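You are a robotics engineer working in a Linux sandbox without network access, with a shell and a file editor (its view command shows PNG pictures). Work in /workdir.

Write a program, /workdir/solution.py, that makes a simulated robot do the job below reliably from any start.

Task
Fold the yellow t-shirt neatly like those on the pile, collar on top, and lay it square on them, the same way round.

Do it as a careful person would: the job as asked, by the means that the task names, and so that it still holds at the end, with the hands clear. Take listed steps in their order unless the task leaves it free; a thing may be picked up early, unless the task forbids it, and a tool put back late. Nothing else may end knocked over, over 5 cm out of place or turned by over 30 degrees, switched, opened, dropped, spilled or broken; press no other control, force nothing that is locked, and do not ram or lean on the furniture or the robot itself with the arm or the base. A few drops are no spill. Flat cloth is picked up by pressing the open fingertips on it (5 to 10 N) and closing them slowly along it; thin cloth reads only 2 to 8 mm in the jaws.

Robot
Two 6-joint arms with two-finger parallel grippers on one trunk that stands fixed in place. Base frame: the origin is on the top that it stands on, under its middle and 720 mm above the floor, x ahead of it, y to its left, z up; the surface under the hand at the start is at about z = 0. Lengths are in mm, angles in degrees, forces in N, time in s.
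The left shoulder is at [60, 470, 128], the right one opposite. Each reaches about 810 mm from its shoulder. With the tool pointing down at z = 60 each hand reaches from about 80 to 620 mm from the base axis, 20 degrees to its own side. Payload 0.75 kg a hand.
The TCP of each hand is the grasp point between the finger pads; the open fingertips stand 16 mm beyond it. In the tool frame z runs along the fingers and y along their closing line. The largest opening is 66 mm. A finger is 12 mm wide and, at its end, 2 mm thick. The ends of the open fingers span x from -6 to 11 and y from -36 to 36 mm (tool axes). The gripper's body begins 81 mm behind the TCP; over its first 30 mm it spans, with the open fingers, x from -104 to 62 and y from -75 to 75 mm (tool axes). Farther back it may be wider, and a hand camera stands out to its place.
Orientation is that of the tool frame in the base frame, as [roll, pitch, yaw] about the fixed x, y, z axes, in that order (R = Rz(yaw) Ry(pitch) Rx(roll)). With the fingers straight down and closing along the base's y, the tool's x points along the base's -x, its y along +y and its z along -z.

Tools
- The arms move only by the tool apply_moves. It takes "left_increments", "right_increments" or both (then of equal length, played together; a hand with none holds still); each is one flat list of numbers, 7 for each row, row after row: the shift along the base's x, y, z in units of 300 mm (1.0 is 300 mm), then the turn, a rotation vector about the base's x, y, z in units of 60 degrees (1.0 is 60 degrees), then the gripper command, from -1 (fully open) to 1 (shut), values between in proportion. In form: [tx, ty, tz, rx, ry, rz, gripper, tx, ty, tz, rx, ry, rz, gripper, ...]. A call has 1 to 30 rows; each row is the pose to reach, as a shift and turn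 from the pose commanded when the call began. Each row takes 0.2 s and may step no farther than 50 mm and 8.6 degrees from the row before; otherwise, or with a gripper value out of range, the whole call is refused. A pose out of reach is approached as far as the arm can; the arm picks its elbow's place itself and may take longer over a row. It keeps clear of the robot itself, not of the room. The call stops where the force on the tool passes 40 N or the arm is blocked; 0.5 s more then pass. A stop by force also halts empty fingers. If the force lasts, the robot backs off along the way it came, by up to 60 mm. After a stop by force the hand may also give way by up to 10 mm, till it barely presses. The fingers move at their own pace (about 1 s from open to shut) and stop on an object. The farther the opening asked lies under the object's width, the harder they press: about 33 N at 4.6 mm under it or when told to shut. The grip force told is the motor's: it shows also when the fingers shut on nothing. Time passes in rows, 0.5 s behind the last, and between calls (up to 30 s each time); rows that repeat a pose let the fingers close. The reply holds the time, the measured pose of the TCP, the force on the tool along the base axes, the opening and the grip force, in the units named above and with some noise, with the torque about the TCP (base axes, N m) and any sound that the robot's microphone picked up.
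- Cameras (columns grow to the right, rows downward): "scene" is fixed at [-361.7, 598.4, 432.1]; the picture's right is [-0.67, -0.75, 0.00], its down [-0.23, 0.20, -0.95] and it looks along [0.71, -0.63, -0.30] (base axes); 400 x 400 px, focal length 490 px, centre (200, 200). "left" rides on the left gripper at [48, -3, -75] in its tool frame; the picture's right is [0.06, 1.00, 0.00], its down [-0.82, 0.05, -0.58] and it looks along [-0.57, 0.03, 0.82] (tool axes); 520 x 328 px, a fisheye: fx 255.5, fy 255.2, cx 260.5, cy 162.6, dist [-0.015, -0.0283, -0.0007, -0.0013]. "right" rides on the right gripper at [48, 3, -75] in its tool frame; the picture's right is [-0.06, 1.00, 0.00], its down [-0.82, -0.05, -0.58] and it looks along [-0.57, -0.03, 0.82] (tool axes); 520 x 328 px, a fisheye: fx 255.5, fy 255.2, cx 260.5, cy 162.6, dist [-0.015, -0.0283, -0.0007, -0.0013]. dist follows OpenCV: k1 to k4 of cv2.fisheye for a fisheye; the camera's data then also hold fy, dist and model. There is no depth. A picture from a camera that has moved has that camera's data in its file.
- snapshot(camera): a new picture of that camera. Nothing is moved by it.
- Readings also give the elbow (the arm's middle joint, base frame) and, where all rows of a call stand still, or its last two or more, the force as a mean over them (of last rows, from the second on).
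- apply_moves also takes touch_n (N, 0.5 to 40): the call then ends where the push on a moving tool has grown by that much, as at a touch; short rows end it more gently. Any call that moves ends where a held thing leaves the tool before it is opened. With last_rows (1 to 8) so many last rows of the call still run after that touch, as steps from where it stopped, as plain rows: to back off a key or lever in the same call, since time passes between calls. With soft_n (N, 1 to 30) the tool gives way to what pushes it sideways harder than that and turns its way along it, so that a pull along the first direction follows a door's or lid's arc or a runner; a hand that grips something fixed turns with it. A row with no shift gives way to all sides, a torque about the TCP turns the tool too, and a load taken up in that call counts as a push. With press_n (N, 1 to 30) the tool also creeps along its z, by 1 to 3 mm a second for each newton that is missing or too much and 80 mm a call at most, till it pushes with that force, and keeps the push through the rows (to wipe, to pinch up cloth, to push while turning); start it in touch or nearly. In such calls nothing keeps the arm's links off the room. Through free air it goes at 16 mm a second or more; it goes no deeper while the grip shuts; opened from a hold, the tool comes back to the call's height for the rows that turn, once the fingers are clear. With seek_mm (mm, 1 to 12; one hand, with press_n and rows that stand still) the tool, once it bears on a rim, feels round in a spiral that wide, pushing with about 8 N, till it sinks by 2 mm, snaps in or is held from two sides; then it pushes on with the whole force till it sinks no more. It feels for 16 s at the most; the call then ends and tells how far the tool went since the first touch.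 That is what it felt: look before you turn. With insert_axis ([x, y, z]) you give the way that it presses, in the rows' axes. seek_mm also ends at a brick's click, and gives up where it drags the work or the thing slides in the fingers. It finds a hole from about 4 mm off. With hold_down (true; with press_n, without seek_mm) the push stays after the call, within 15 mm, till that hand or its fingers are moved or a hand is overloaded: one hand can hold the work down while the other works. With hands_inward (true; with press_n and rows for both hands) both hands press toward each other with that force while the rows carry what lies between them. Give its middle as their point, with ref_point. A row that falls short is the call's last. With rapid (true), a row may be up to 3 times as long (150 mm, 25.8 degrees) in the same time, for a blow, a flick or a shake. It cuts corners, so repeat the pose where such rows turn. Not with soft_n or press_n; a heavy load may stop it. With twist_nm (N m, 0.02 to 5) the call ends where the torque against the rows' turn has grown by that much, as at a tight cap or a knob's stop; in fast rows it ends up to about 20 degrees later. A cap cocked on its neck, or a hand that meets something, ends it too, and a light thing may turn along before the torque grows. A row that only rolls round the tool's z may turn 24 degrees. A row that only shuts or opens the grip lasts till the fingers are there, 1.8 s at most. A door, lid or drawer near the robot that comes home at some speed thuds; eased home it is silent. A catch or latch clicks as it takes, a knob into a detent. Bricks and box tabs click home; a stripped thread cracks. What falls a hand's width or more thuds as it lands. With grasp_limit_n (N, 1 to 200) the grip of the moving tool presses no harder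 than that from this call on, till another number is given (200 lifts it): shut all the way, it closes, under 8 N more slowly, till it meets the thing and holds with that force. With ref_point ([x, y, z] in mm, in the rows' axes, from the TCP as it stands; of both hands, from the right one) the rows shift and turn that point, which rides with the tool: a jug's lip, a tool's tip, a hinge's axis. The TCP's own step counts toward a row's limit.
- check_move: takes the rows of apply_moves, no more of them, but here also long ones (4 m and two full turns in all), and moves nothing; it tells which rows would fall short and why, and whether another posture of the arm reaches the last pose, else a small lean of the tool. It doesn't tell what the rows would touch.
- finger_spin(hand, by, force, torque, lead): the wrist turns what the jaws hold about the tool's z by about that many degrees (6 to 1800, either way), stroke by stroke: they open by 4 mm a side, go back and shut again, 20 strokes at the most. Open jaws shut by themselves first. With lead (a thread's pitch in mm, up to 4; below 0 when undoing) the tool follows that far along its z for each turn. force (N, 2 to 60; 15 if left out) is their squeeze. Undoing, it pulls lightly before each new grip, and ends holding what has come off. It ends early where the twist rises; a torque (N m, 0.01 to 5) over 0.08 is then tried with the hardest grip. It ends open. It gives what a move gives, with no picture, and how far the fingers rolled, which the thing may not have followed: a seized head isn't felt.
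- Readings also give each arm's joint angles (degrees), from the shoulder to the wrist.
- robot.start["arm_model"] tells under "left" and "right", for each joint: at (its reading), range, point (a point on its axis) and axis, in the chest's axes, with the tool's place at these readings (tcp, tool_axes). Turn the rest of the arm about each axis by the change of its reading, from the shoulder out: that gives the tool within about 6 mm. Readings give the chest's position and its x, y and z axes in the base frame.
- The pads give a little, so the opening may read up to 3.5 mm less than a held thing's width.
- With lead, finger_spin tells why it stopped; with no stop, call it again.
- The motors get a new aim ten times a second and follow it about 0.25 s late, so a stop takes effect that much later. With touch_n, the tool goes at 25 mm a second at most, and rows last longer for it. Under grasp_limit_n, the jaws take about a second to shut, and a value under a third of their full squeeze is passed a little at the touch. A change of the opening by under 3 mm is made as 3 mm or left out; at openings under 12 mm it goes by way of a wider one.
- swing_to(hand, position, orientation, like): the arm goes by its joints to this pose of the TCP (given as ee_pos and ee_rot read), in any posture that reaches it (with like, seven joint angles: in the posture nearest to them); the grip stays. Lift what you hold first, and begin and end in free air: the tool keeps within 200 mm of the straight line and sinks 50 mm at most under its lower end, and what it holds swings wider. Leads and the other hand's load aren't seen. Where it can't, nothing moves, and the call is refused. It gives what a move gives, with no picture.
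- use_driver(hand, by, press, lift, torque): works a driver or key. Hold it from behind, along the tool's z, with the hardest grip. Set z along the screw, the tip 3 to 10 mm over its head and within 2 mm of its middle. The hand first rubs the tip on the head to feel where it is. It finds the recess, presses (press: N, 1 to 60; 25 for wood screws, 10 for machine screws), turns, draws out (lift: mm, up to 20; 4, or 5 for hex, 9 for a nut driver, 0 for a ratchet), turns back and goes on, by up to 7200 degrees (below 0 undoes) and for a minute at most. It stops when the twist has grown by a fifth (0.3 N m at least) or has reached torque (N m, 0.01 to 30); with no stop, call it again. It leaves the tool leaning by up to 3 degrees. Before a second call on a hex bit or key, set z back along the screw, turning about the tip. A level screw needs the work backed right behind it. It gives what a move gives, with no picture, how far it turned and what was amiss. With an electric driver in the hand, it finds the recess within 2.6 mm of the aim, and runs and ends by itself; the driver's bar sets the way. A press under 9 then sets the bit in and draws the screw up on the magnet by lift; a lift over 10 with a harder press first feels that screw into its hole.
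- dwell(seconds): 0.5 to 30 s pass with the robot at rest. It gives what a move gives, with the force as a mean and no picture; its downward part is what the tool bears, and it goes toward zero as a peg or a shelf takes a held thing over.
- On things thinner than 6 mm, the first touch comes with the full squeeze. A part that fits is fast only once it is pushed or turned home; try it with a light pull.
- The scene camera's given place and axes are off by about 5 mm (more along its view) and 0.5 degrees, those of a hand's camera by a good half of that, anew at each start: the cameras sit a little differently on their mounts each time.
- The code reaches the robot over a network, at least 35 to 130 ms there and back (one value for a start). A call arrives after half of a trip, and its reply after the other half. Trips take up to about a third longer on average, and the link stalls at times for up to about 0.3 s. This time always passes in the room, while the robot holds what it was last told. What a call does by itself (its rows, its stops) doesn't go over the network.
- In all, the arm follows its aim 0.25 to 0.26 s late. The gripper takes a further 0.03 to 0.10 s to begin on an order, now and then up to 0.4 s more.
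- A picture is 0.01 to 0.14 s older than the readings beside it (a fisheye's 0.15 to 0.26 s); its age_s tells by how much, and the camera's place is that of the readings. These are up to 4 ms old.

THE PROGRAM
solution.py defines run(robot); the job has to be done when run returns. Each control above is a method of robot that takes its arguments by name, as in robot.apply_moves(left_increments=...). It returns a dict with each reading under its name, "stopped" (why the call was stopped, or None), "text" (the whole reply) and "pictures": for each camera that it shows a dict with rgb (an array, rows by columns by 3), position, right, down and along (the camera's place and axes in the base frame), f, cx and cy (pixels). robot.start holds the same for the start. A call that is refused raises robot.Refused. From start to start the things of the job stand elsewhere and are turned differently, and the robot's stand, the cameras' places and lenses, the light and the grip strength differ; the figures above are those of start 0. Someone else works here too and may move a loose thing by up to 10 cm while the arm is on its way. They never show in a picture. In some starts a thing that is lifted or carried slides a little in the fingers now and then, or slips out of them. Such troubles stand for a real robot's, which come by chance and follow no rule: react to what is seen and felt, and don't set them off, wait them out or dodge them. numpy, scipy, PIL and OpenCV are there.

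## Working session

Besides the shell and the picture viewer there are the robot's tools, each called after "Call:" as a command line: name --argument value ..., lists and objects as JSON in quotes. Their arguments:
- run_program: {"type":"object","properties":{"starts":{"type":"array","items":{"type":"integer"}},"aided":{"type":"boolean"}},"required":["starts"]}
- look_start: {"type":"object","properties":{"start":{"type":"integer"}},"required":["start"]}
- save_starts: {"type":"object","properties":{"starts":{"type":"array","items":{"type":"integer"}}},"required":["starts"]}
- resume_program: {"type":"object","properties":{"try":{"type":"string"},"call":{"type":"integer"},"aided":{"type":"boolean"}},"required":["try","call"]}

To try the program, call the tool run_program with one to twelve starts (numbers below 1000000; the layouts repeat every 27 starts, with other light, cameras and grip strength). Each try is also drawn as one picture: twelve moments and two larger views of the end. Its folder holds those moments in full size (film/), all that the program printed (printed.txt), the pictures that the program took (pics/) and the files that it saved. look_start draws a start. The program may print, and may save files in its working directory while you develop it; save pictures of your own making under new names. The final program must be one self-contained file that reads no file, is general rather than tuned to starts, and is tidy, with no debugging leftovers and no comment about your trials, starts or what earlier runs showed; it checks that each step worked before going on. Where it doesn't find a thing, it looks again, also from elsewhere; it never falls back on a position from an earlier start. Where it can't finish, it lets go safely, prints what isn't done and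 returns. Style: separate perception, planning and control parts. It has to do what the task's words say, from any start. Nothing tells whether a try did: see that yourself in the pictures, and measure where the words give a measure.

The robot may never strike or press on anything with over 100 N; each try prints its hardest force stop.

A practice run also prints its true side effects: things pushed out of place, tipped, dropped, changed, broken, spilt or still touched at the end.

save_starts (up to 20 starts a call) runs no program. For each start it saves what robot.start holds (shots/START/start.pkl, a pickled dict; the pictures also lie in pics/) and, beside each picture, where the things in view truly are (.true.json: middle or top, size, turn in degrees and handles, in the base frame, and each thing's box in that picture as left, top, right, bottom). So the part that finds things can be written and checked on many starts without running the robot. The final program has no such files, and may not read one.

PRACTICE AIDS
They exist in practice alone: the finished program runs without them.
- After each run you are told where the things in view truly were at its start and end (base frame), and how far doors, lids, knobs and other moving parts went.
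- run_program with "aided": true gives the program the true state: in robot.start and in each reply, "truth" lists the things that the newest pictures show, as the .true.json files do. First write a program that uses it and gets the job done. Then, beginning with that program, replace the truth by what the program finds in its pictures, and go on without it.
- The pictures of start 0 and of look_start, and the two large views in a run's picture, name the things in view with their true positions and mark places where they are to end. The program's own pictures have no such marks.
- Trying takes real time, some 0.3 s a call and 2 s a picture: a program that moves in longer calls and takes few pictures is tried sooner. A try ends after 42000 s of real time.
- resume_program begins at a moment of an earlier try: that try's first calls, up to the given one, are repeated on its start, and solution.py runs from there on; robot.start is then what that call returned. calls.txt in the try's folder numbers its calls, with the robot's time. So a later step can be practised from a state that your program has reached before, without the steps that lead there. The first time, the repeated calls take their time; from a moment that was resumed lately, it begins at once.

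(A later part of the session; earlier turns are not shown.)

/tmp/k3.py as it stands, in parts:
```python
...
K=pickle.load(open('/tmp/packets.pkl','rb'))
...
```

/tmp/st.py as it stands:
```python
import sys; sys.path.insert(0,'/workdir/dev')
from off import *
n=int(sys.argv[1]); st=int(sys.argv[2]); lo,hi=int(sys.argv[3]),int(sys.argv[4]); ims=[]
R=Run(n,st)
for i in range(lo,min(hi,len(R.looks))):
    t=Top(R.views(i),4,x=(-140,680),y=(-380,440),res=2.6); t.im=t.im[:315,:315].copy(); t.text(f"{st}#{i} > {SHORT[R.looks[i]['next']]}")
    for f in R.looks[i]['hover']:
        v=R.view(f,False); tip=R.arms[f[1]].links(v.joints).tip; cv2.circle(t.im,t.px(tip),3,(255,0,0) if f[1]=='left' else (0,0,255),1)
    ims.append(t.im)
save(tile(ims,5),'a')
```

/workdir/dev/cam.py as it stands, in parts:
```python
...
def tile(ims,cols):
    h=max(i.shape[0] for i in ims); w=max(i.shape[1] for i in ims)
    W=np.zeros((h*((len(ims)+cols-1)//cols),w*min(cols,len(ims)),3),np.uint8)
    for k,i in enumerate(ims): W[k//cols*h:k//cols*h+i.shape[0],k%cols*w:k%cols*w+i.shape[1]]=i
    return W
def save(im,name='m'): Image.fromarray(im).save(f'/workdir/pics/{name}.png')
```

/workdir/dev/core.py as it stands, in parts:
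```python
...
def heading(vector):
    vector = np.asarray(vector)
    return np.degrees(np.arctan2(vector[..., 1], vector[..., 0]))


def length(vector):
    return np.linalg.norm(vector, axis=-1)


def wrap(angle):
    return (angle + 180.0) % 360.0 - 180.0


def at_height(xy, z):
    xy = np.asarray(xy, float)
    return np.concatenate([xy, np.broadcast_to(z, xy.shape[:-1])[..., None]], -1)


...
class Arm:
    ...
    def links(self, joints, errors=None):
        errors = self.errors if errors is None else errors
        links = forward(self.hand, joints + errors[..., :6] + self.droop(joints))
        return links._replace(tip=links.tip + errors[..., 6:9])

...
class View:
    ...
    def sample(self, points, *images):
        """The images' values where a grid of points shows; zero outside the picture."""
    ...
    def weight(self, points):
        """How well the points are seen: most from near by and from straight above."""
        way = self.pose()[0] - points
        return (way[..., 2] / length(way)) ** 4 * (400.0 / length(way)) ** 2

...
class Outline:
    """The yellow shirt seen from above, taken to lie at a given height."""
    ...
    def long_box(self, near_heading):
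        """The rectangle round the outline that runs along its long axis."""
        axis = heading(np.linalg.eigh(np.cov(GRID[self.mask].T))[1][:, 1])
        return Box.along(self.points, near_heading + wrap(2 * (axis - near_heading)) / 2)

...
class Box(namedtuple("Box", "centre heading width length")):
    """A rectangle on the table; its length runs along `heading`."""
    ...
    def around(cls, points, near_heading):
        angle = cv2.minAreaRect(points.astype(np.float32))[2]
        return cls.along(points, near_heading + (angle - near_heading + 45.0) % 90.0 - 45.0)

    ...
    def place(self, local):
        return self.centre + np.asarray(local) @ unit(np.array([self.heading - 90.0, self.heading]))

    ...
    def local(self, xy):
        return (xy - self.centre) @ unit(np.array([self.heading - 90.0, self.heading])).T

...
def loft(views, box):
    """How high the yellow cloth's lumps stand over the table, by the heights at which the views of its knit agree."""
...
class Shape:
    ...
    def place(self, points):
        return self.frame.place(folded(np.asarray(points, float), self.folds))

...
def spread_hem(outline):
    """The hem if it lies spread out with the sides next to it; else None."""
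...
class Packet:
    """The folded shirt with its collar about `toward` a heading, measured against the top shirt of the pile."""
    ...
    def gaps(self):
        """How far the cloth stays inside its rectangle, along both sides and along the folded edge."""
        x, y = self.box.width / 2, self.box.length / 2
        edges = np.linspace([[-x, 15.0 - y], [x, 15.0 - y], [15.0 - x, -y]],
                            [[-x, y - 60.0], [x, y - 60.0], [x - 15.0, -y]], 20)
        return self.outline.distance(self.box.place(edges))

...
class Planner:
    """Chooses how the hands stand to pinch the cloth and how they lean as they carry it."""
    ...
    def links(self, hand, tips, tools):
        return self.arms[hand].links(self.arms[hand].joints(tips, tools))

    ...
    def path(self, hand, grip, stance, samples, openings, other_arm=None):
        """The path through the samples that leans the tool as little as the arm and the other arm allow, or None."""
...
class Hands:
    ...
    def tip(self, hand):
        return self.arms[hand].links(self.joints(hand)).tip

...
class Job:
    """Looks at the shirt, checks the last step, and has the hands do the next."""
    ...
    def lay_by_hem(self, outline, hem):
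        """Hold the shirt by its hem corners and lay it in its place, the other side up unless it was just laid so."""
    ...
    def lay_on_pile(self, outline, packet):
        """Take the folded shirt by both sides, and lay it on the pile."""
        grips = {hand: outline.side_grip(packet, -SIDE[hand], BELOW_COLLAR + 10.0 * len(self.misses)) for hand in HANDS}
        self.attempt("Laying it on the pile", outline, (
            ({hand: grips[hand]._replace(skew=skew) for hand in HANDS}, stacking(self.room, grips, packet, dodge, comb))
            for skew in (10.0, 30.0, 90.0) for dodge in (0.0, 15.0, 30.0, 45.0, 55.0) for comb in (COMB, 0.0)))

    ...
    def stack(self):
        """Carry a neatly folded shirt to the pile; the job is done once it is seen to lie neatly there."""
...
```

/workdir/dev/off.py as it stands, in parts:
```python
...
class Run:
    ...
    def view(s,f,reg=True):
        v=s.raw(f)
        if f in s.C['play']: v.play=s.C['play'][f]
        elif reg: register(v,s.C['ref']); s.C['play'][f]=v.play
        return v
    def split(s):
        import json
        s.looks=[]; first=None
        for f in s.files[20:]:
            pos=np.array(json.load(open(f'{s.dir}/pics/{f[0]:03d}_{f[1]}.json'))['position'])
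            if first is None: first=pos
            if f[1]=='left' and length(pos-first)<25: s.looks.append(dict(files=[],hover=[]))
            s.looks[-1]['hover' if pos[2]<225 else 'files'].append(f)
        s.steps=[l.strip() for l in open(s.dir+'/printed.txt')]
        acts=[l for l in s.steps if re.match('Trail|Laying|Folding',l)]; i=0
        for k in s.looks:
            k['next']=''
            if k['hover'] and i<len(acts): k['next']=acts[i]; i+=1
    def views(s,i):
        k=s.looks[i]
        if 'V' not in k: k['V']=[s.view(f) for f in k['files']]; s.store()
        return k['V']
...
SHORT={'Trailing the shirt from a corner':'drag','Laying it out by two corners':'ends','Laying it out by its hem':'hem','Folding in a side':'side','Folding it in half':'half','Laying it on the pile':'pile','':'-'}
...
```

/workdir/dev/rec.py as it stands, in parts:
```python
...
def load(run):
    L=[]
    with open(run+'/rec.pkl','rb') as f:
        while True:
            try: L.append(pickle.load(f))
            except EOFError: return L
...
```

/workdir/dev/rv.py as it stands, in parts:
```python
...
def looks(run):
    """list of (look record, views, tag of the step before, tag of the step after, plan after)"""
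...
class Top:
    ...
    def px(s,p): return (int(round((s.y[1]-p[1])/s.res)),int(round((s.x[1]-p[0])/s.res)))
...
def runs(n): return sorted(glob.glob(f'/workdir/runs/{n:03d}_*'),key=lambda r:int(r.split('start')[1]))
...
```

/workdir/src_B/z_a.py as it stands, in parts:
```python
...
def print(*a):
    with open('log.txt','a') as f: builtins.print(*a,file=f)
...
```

View /workdir/pics/a.png

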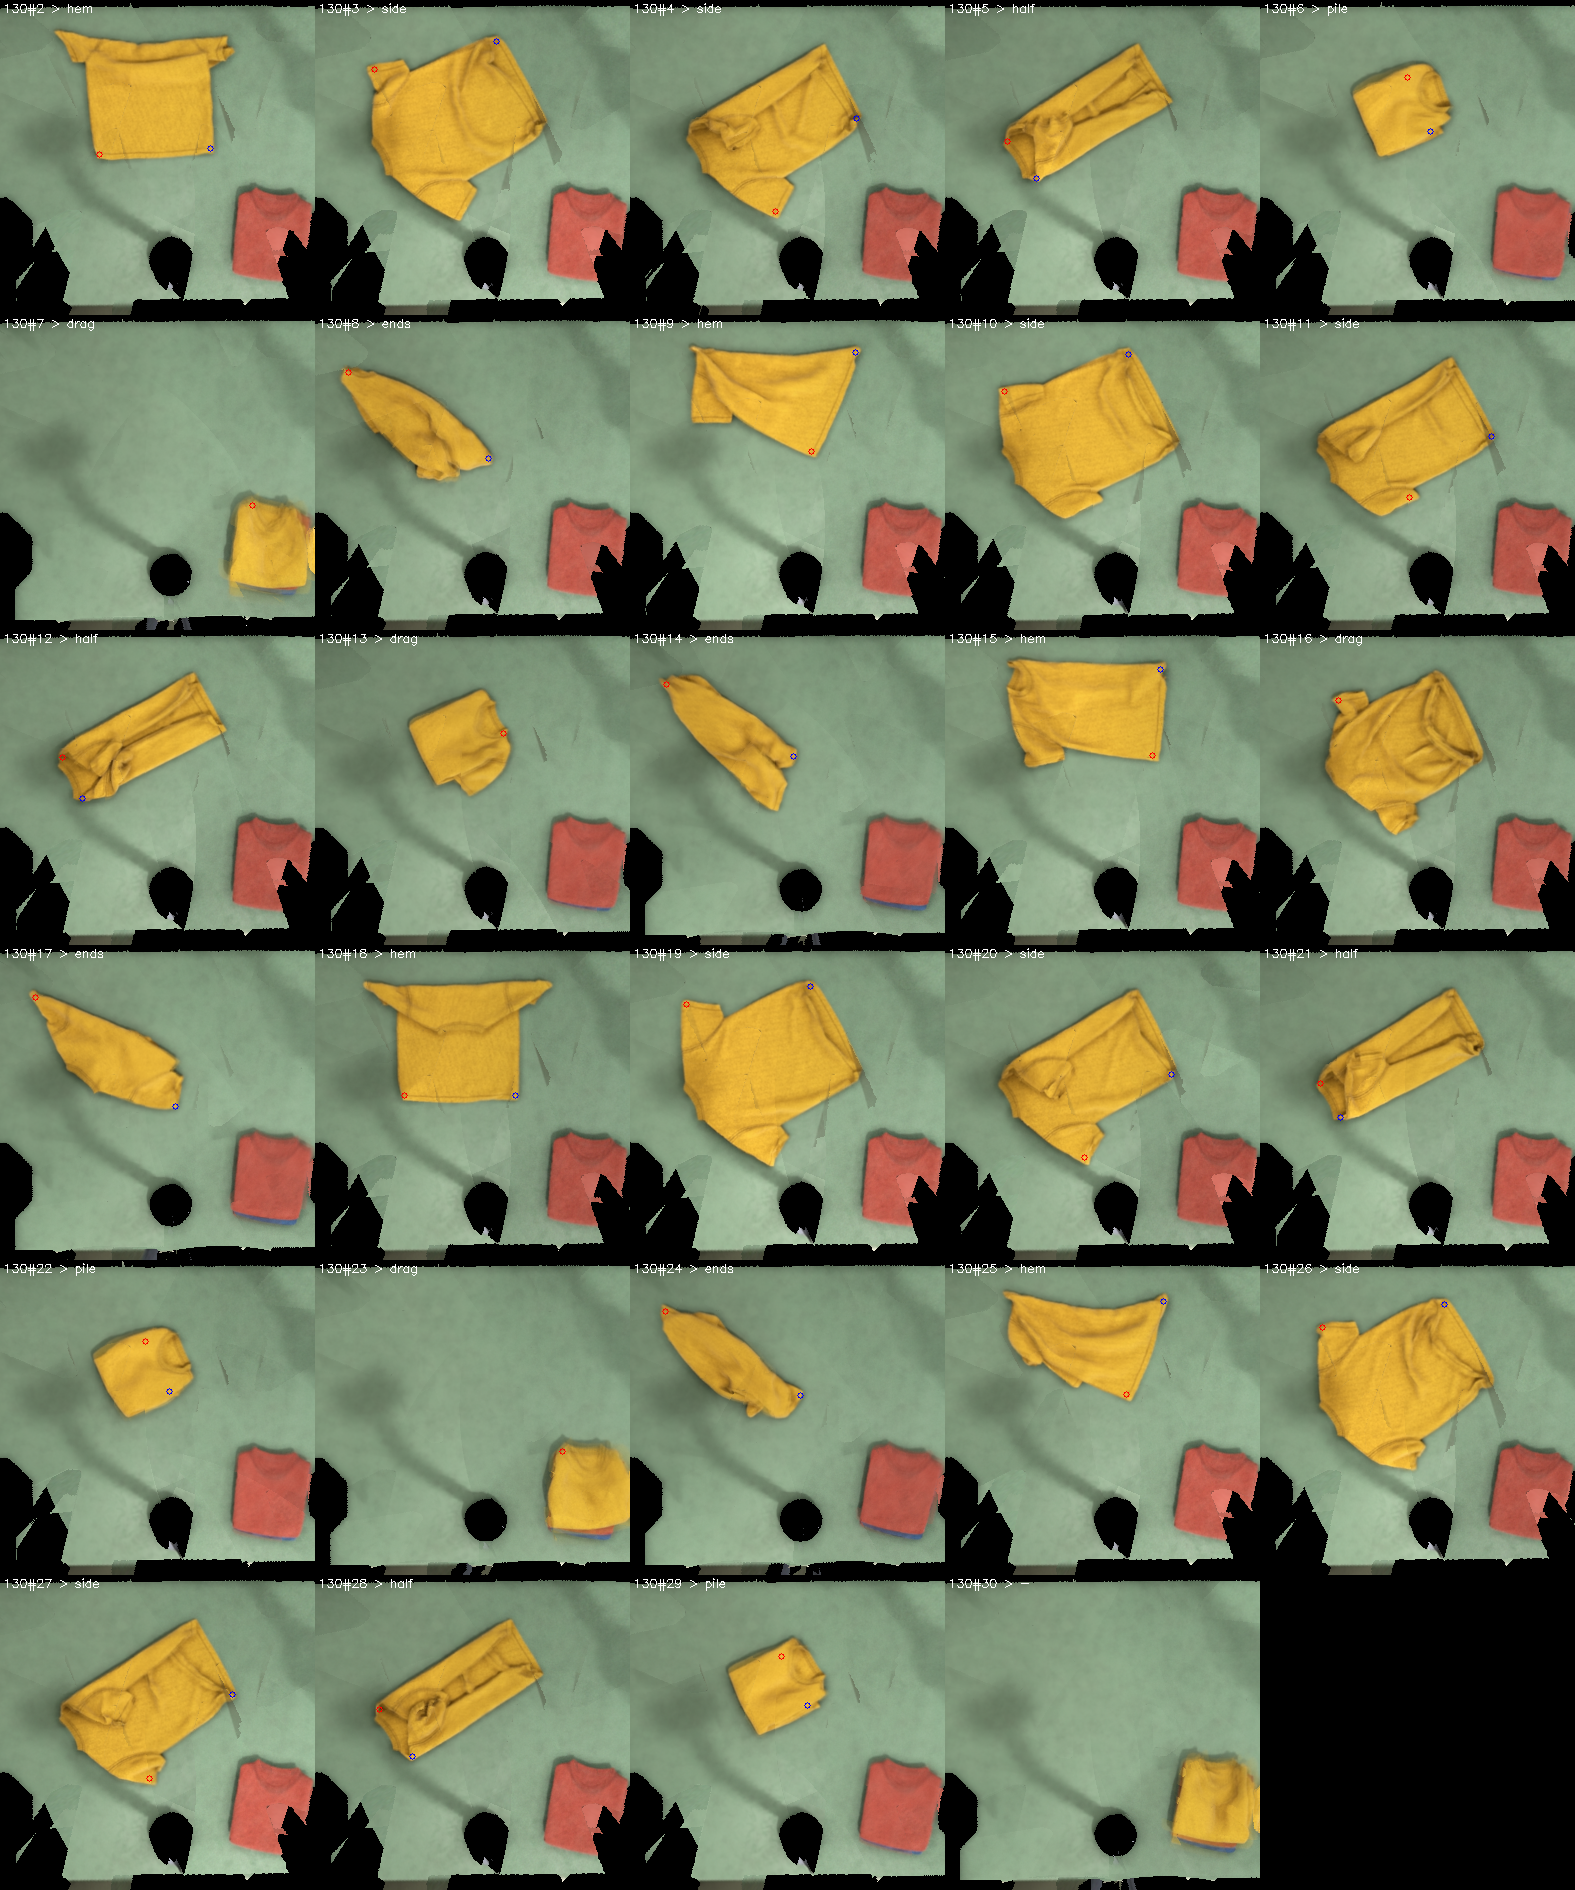

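```bash
cd /workdir/runs; python3 - <<'EOF'
import glob,re
rows=[]
for f in sorted(glob.glob('0[23]*/log.txt')):
    prev=None;tag=''
    for l in open(f):
        m=re.search(r'\[(\d+)\] t=([\d.]+) real (\d+)',l)
        if m:
            t=float(m[2]); rows.append((int(m[3]),f.split('/')[0],int(m[1]),round(t-prev,1) if prev else 0,tag)); prev=t
        elif re.search('lay_|fold_|drag',l): tag=re.search('(lay_\w+|fold_\w+|drag)',l)[1]
rows.sort(reverse=True)
for r in rows[:25]: print(r)
print(len(rows))
EOF
grep -n "" 032_start*/log.txt | grep -A12 -m1 lay_on_pile | cut -c1-200 | head -20; ls -d 02[5-9]* 03* | cut -d_ -f1 | uniq -c | tr '\n' ' '
```

```text
(559, '026_start6', 262, 3.7, 'lay_on_pile')
(559, '026_start24', 264, 3.8, 'lay_on_pile')
(556, '027_start22', 58, 5.6, 'drag')
(550, '027_start3', 58, 5.7, 'drag')
(533, '027_start6', 58, 5.5, 'drag')
(529, '027_start24', 58, 5.6, 'drag')
(529, '027_start14', 58, 5.6, 'drag')
(520, '027_start9', 58, 5.5, 'drag')
(507, '027_start17', 58, 5.7, 'drag')
(501, '028_start31', 265, 7.2, 'lay_on_pile')
(488, '027_start0', 60, 5.7, 'drag')
(476, '026_start9', 254, 3.7, 'lay_on_pile')
(463, '028_start31', 304, 4.5, 'drag')
(451, '028_start41', 248, 4.5, 'lay_on_pile')
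(437, '032_start76', 58, 5.6, 'drag')
(426, '027_start12', 92, 5.7, 'lay_by_ends')
(421, '027_start5', 81, 5.6, 'lay_by_ends')
(417, '026_start6', 236, 6.7, 'fold_half')
(415, '032_start61', 237, 4.0, 'lay_on_pile')
(411, '032_start68', 58, 5.7, 'drag')
(398, '032_start59', 58, 5.6, 'drag')
(392, '032_start55', 58, 5.6, 'drag')
(392, '027_start9', 60, 5.0, 'drag')
(391, '032_start61', 48, 4.4, 'drag')
(389, '027_start0', 62, 4.8, 'drag')
4222
032_start56/log.txt:147:STEP lay_on_pile call 471 real 7705
032_start56/log.txt:148:  shift [-2.1 -0.6]
032_start56/log.txt:149:  shift [-0.7  3.1]
032_start56/log.txt:150:  [475] t=619.5 real 46 l [474.9  28.2  18.8] F[-3.4  3.2  2.8] w60.0 r [351.1 -45.6  22. ] F[-1.6 -1.3  7.4] w60.0 
032_start56/log.txt:151:  [476] t=621.2 real 107 l [461.2  20.2  20.1] F[ 2.7 -3.3  7.7] w7.6 r [369.  -33.5  23. ] F[ 0.1 -0.5  5.6] w7.6 
032_start56/log.txt:152:  [480] t=622.3 real 54 l [461.2  20.2  20.2] F[ 2.5 -1.7  7.9] w7.6 r [369.1 -33.5  23. ] F[-1.3 -1.   6.9] w7.6 
032_start56/log.txt:153:  [484] t=626.4 real 226 l [  93.6 -145.3  234.3] F[ 0.9 10.5 -4.7] w7.2 r [  85.9 -256.6  231.5] F[1.5 3.1 0.6] w7.2 
032_start56/log.txt:154:  [488] t=628.9 real 114 l [ 210.1 -176.6   81.7] F[-2.6 11.5 -0.7] w7.2 r [ 206.4 -281.1   78.6] F[0.5 0.8 1.8] w7.2 
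032_start56/log.txt:155:  [492] t=630.9 real 69 l [ 221.7 -155.1  136. ] F[-0.9  3.  -3.1] w30.0 r [ 207.6 -302.9  132.4] F[-0.4  0.1 -2.9] w30.0 
032_start56/log.txt:156:  pile unseen
032_start56/log.txt:157:ON PILE [-1.1  3.5  3.3] 197x234 f0.86 g8/22 s4.8 the folded shirt is not square
032_start56/log.txt:158:Starting again: the folded shirt is not square
032_start56/log.txt:159:STEP drag call 510 real 8501
     12 025      12 026      12 027      12 028       1 029       1 030       1 031      12 032       6 033      12 034 <stdin>:9: SyntaxWarning: invalid escape sequence '\w'
```

```bash
cd /workdir/dev; python3 - <<'EOF'
import sys,json
from off import *
R=Run(34,108)
for i in (11,16,17,18):
    k=R.looks[i]; print(i,[(f[0],f[1][0],tuple(np.round(json.load(open(f'{R.dir}/pics/{f[0]:03d}_{f[1]}.json'))['position']).astype(int).tolist())) for f in sorted(k['files']+k['hover']) if f[1]=='left'])
EOF
```

```text
11 [(318, 'l', (424, 185, 457)), (321, 'l', (213, 161, 393)), (324, 'l', (398, 91, 441)), (329, 'l', (264, -52, 104)), (339, 'l', (424, 170, 488)), (343, 'l', (213, 153, 424)), (346, 'l', (398, 81, 474)), (352, 'l', (266, -64, 102)), (364, 'l', (422, 172, 488)), (367, 'l', (212, 152, 422)), (370, 'l', (395, 81, 471)), (376, 'l', (273, -69, 103))]
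16 [(467, 'l', (421, 181, 454)), (470, 'l', (214, 162, 393)), (473, 'l', (396, 91, 441)), (477, 'l', (314, 270, 137))]
17 [(488, 'l', (420, 180, 458)), (491, 'l', (214, 162, 392)), (494, 'l', (397, 92, 442)), (497, 'l', (213, 162, 392)), (500, 'l', (213, 162, 392)), (505, 'l', (479, 109, 110))]
18 [(514, 'l', (421, 182, 457)), (517, 'l', (213, 162, 391)), (520, 'l', (398, 91, 442)), (523, 'l', (214, 161, 392)), (526, 'l', (214, 161, 392))]
```

```bash
cd /workdir/dev; sed -i 's/length(pos-first)<25/length(pos-first)<45/' off.py; python3 off.py 34 108;  python3 /tmp/st.py 34 108 2 32
```

```text
108 [ 153.1 -217.9] 28 179 220 38.0 [376.  84.] 117.5 0:drag(14) 1:ends(14) 2:hem(6) 3:side(6) 4:side(6) 5:half(6) 6:drag(10) 7:ends(14) 8:ends(6) 9:hem(6) 10:ends(6) 11:hem(6) 12:hem(6) 13:hem(6) 14:ends(6) 15:hem(6) 16:side(6) 17:side(6) 18:half(6) 19:pile(10) 20:-(10)
```

View /workdir/pics/a.png

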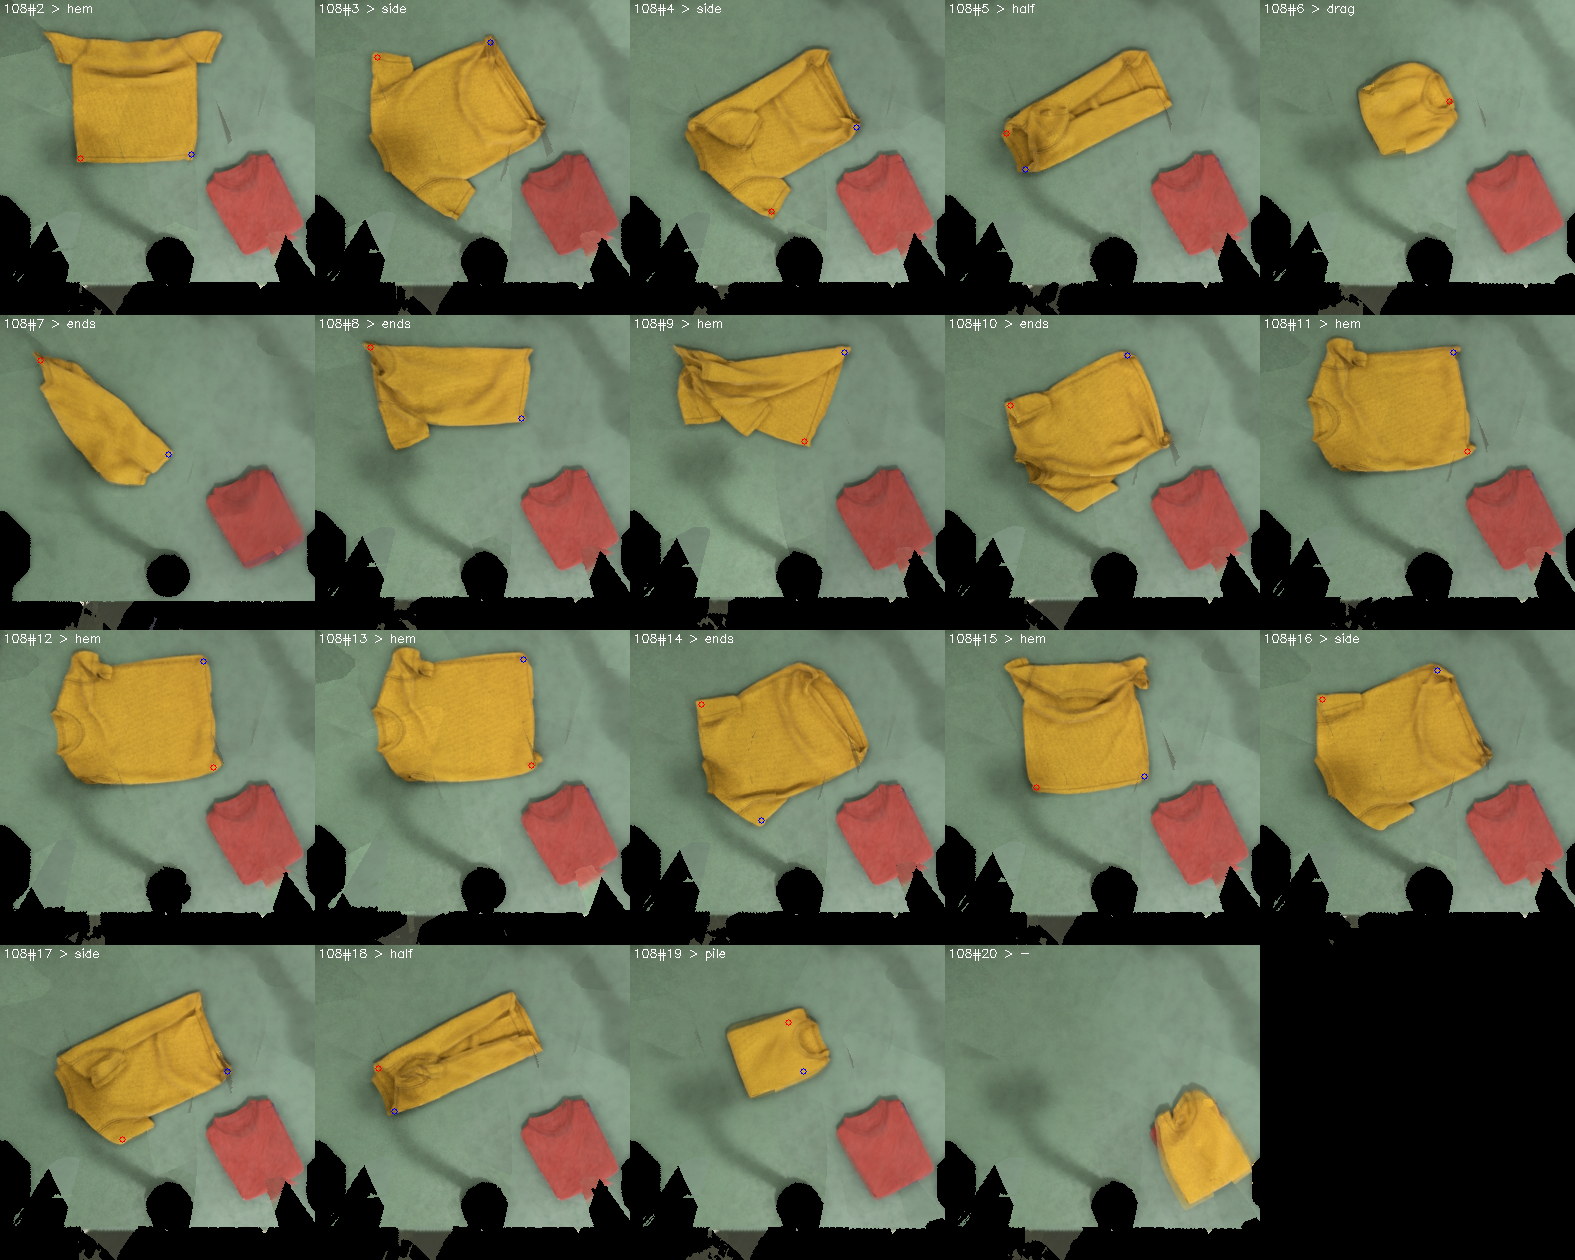

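```bash
cat > /tmp/pk.py <<'EOF'
import sys; sys.path.insert(0,'/workdir/dev')
from off import *
n=int(sys.argv[1]); ims=[]
def up(V,B,h,hx,hy,res=1.3):
    X,Y=np.meshgrid(np.arange(-hx,hx,res),np.arange(hy,-hy,-res)); P=at_height(B.place(np.stack([X,Y],-1)),h); acc=tot=0
    for v in V:
        rgb,o=v.sample(P,v.picture['rgb'],v.open); w=(v.weight(P)**4*(o>.99))[...,None]; acc=acc+rgb*w; tot=tot+w
    return np.ascontiguousarray((acc/(tot+1e-30)).astype(np.uint8)),lambda l:(int((l[0]+hx)/res),int((hy-l[1])/res))
def hov(R,k,B,im,px):
    for f in k['hover']:
        v=R.view(f,False); L=R.arms[f[1]].links(v.joints); a=L.tip[:2]; y=L.tool[:2,1]; cv2.line(im,px(B.local(a-25*y)),px(B.local(a+25*y)),(255,0,0) if f[1]=='left' else (0,0,255),1)
T=lambda im,t,y=12: cv2.putText(im,t,(2,y),0,.42,(255,255,255))
for st in map(int,sys.argv[2:]):
    R=Run(n,st)
    for i,k in enumerate(R.looks):
        if SHORT[k['next']]!='half': continue
        O=Outline(R.views(i),8.); S=O.long_box(R.placement.frame.heading); a,px=up(R.views(i),S,12,125,240,res=1.2); hov(R,k,S,a,px); T(a,f'{st}#{i} {S.width:.0f}x{S.length:.0f}')
        O=Outline(R.views(i+1),14.); K=Packet(O,S.heading+180,R.room.pile); B=K.box; b,px=up(R.views(i+1),B,18,140,140,1.4); g=K.gaps()
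        T(b,f'{B.width:.0f}x{B.length:.0f} f{O.area/B.width/B.length:.2f} g{g.max():.0f} z{loft(O.views,B):.0f}'); c=b*0
        if SHORT[R.looks[i+1]['next']]=='pile':
            hov(R,R.looks[i+1],B,b,px)
            if i+2<len(R.looks):
                V=R.views(i+2); p=R.room.pile; O=Outline(V,R.room.pile_top+14); K=Packet(O,p.heading,p); B=K.box; g=K.gaps(); c,px=up(V,p,R.room.pile_top+16,140,140,1.4)
                cv2.rectangle(c,px([-94,-114]),px([94,114]),(255,255,255)); T(c,f'{B.width:.0f}x{B.length:.0f} f{O.area/B.width/B.length:.2f} g{g.max():.0f}')
        ims.append(np.hstack([a[:400],np.vstack([b[:200,:200],c[:200,:200]])]))
save(tile(ims,4),'a')
EOF
cd /workdir/dev; python3 /tmp/pk.py 34 108 109 113 114 120 127 129 132 133 122
```

```text
(no output)
```

View /workdir/pics/a.png

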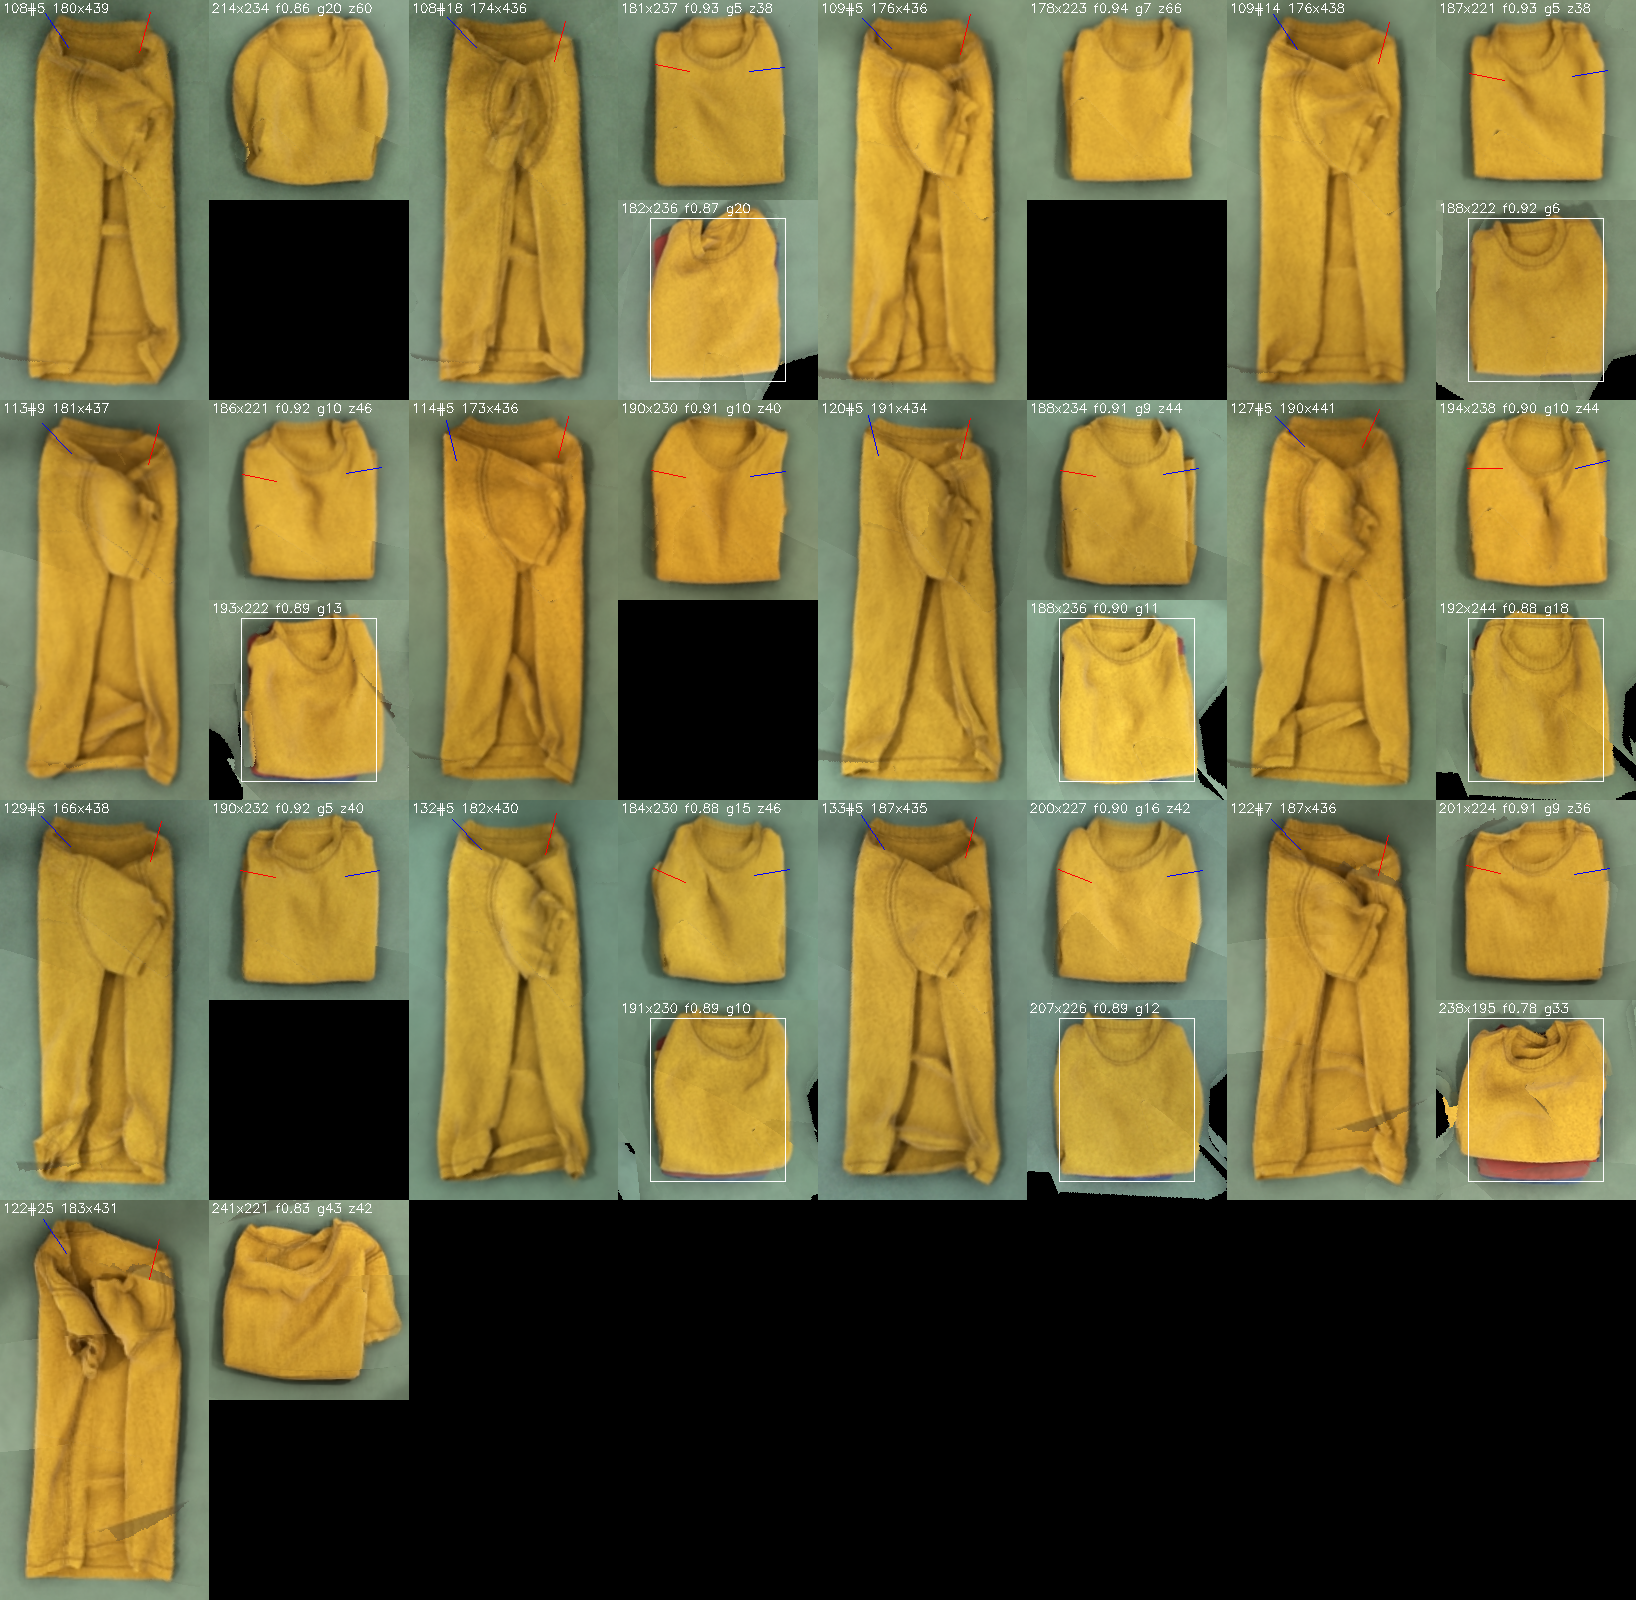

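```bash
cd /workdir/dev; python3 /tmp/pk.py 34 130 134
```

```text
(no output)
```

View /workdir/pics/a.png

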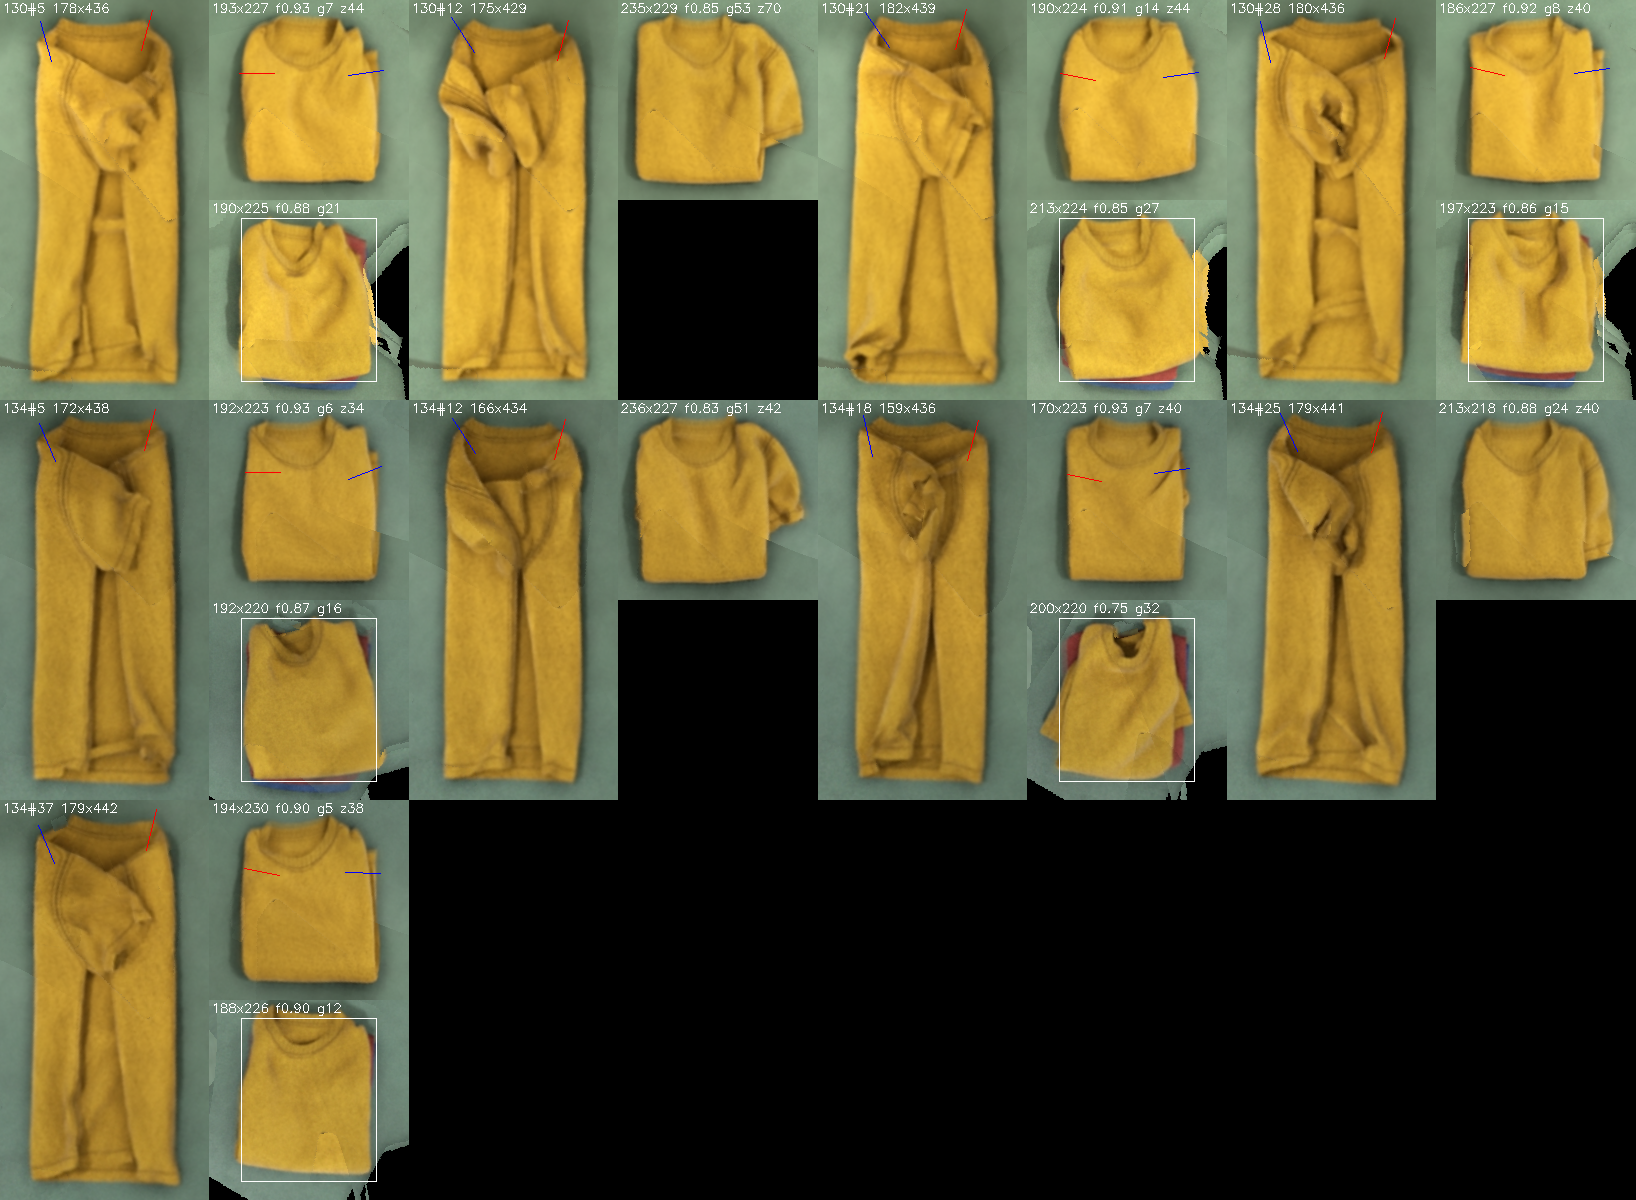

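```bash
cat > /tmp/pl.py <<'EOF'
import sys; sys.path.insert(0,'/workdir/dev')
from off import *
import core
class FakeHands:
    def __init__(s,R): s.planner=Planner(R.arms,R.room); s.plan=None
    def carry(s,plan,outline): s.plan=plan
def job(R):
    J=Job.__new__(Job); J.room=R.room; J.hands=FakeHands(R); J.placement=R.placement; J.shapes,J.held,J.misses=[],[],[]; J.lays=J.tries=0; J.leeway=1; return J
last={}
_s=core.stacking
def st(room,grips,packet,dodge,comb): last.update(dodge=dodge,comb=comb,skew=grips['left'].skew); return _s(room,grips,packet,dodge,comb)
core.stacking=st
_l=core.laying
def ly(room,grips,ends,toward,hang,drag,*a): last.update(drag=drag); return _l(room,grips,ends,toward,hang,drag,*a)
core.laying=ly
import builtins
core.print=lambda *a:None
if __name__=='__main__':
  for s in map(int,sys.argv[2:]):
    R=Run(int(sys.argv[1]),s); J=job(R)
    for i,k in enumerate(R.looks):
        if SHORT[k['next']]=='pile':
            O=Outline(R.views(i),14.); K=Packet(O,R.placement.frame.heading+180,R.room.pile); J.lay_on_pile(O,K.box); P=J.hands.plan; out=''
            for h,(tips,tools) in P.paths.items():
                e=P.rests[-2]; fr=lambda B,t:B.local(B.centre+np.degrees(np.arcsin(length(t[:2,2])))*t[:2,2]/(length(t[:2,2])+1e-9))
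                out+=f" {h[0]} lean {fr(K.box,tools[0]).round()} -> {fr(R.room.pile,tools[e]).round()} cl {wrap(2*(heading(tools[0][:2,1])-K.box.heading-90))/2:.0f}>{wrap(2*(heading(tools[e][:2,1])-R.room.pile.heading-90))/2:.0f} comb {length(tips[-1,:2]-tips[e,:2]):.0f}"
            print(s,i,last['skew'],last['dodge'],out,flush=True)
        if SHORT[k['next']]=='hem' and i<4:
            O=Outline(R.views(i),3.); hem=spread_hem(O); J.held=[1,2]; J.lay_by_hem(O,hem); print(s,i,'hem drag',last['drag'])
EOF
cd /workdir/dev; export OMP_NUM_THREADS=1; (python3 /tmp/pl.py 34 108 109 113 114 120 122 127 > /tmp/o1.txt 2>&1 &); python3 /tmp/pl.py 34 129 130 132 133 134 > /tmp/o2.txt 2>&1; sleep 15; cat /tmp/o1.txt /tmp/o2.txt
python3 - <<'EOF'
from rv import *
for r in runs(32):
    K=looks(r)
    for i,k in enumerate(K):
        if k['before']=='lay_on_pile' and K[i-1]['before']!='lay_on_pile':
            B=Box.around(k['points'],k['pile'][1]); T=k['truth']; print(r[-7:],round(B.width),round(B.length),{a:b for a,b in T.items() if a in('size','top_z','yaw','turn')})
print(T)
EOF
```

```text
108 2 hem drag 70.0
108 19 90.0 0.0  l lean [12. 19.] -> [23. 16.] cl -12>-14 comb 24 r lean [ -1. -43.] -> [ -1. -43.] cl 7>7 comb 24
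109 2 hem drag 70.0
109 15 90.0 15.0  l lean [12. 19.] -> [20. 16.] cl -12>-13 comb 24 r lean [ -5. -22.] -> [ -5. -22.] cl 8>8 comb 24
113 2 hem drag 45.0
113 10 90.0 15.0  l lean [12. 19.] -> [12. 19.] cl -12>-12 comb 24 r lean [ -6. -15.] -> [ -6. -15.] cl 9>9 comb 24
114 2 hem drag 70.0
114 6 90.0 0.0  l lean [12. 19.] -> [12. 19.] cl -12>-12 comb 24 r lean [ -5. -22.] -> [ -9. -20.] cl 8>8 comb 24
120 2 hem drag 70.0
120 6 90.0 0.0  l lean [12. 19.] -> [23. 23.] cl -12>-14 comb 24 r lean [ -5. -22.] -> [ -5. -22.] cl 8>8 comb 16
122 2 hem drag 45.0
122 8 90.0 55.0  l lean [16. 40.] -> [16.  5.] cl -13>-11 comb 24 r lean [-8. -1.] -> [ -8. -36.] cl 10>6 comb 24
127 2 hem drag 70.0
127 6 90.0 0.0  l lean [9. 7.] -> [15.  7.] cl -1>-1 comb 24 r lean [-15.  33.] -> [-11.  32.] cl 13>12 comb 24
129 2 hem drag 45.0
129 6 90.0 30.0  l lean [13. 26.] -> [23. 18.] cl -12>-14 comb 24 r lean [-7. -8.] -> [  8. -19.] cl 9>11 comb 9
130 2 hem drag 70.0
130 6 90.0 15.0  l lean [12. 19.] -> [37. 24.] cl -12>-19 comb 24 r lean [ -5. -22.] -> [ 26. -29.] cl 8>16 comb 0
130 22 90.0 15.0  l lean [12. 19.] -> [37. 24.] cl -12>-19 comb 24 r lean [ -4. -29.] -> [ 23. -34.] cl 8>15 comb 2
130 29 90.0 15.0  l lean [11. 12.] -> [27. 15.] cl -11>-14 comb 24 r lean [ -9. -28.] -> [ 24. -36.] cl -2>8 comb 1
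132 2 hem drag 70.0
132 6 90.0 0.0  l lean [13. 26.] -> [13. 26.] cl -12>-12 comb 24 r lean [ -6. -15.] -> [ -4. -16.] cl 9>9 comb 24
133 2 hem drag 70.0
133 6 90.0 15.0  l lean [13. 10.] -> [18. 10.] cl -21>-22 comb 24 r lean [ -6. -15.] -> [ -1. -17.] cl 9>9 comb 24
134 2 hem drag 70.0
134 6 90.0 0.0  l lean [9. 7.] -> [16.  4.] cl -1>-1 comb 24 r lean [-18.  23.] -> [-18.  23.] cl 22>22 comb 24
134 19 90.0 15.0  l lean [12. 19.] -> [23. 14.] cl -12>-13 comb 24 r lean [ -1. -43.] -> [ -1. -43.] cl 7>7 comb 24
134 38 90.0 0.0  l lean [10.  5.] -> [16.  3.] cl -11>-11 comb 24 r lean [ -9. -35.] -> [ -9. -35.] cl -3>-3 comb 24
start56 197 234 {'top_z': 91.0}
start59 203 229 {'top_z': 96.0}
start61 193 223 {'top_z': 92.0}
start61 196 228 {'top_z': 83.0}
start64 196 239 {'top_z': 84.0}
start64 186 220 {'top_z': 95.0}
start71 195 225 {'top_z': 89.0}
start73 190 213 {'top_z': 94.0}
start75 211 222 {'top_z': 90.0}
start76 235 336 {'top_z': 98.0}
start79 223 332 {'top_z': 97.0}
{'name': 'yellow t-shirt', 'centre': [-26.0, -227.0, 51.0], 'corners': [[69.0, -301.0, 52.0], [54.0, -131.0, 50.0], [-80.0, -147.0, 24.0], [-84.0, -320.0, 6.0]], 'top_z': 97.0, 'own_corners': [[29.0, -187.0, 51.0], [40.0, -280.0, 51.0], [-11.0, -283.0, 68.0], [-29.0, -129.0, 48.0]], 'lies_open': 0.2, 'neck': [68.0, -207.0, 43.0]}
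```

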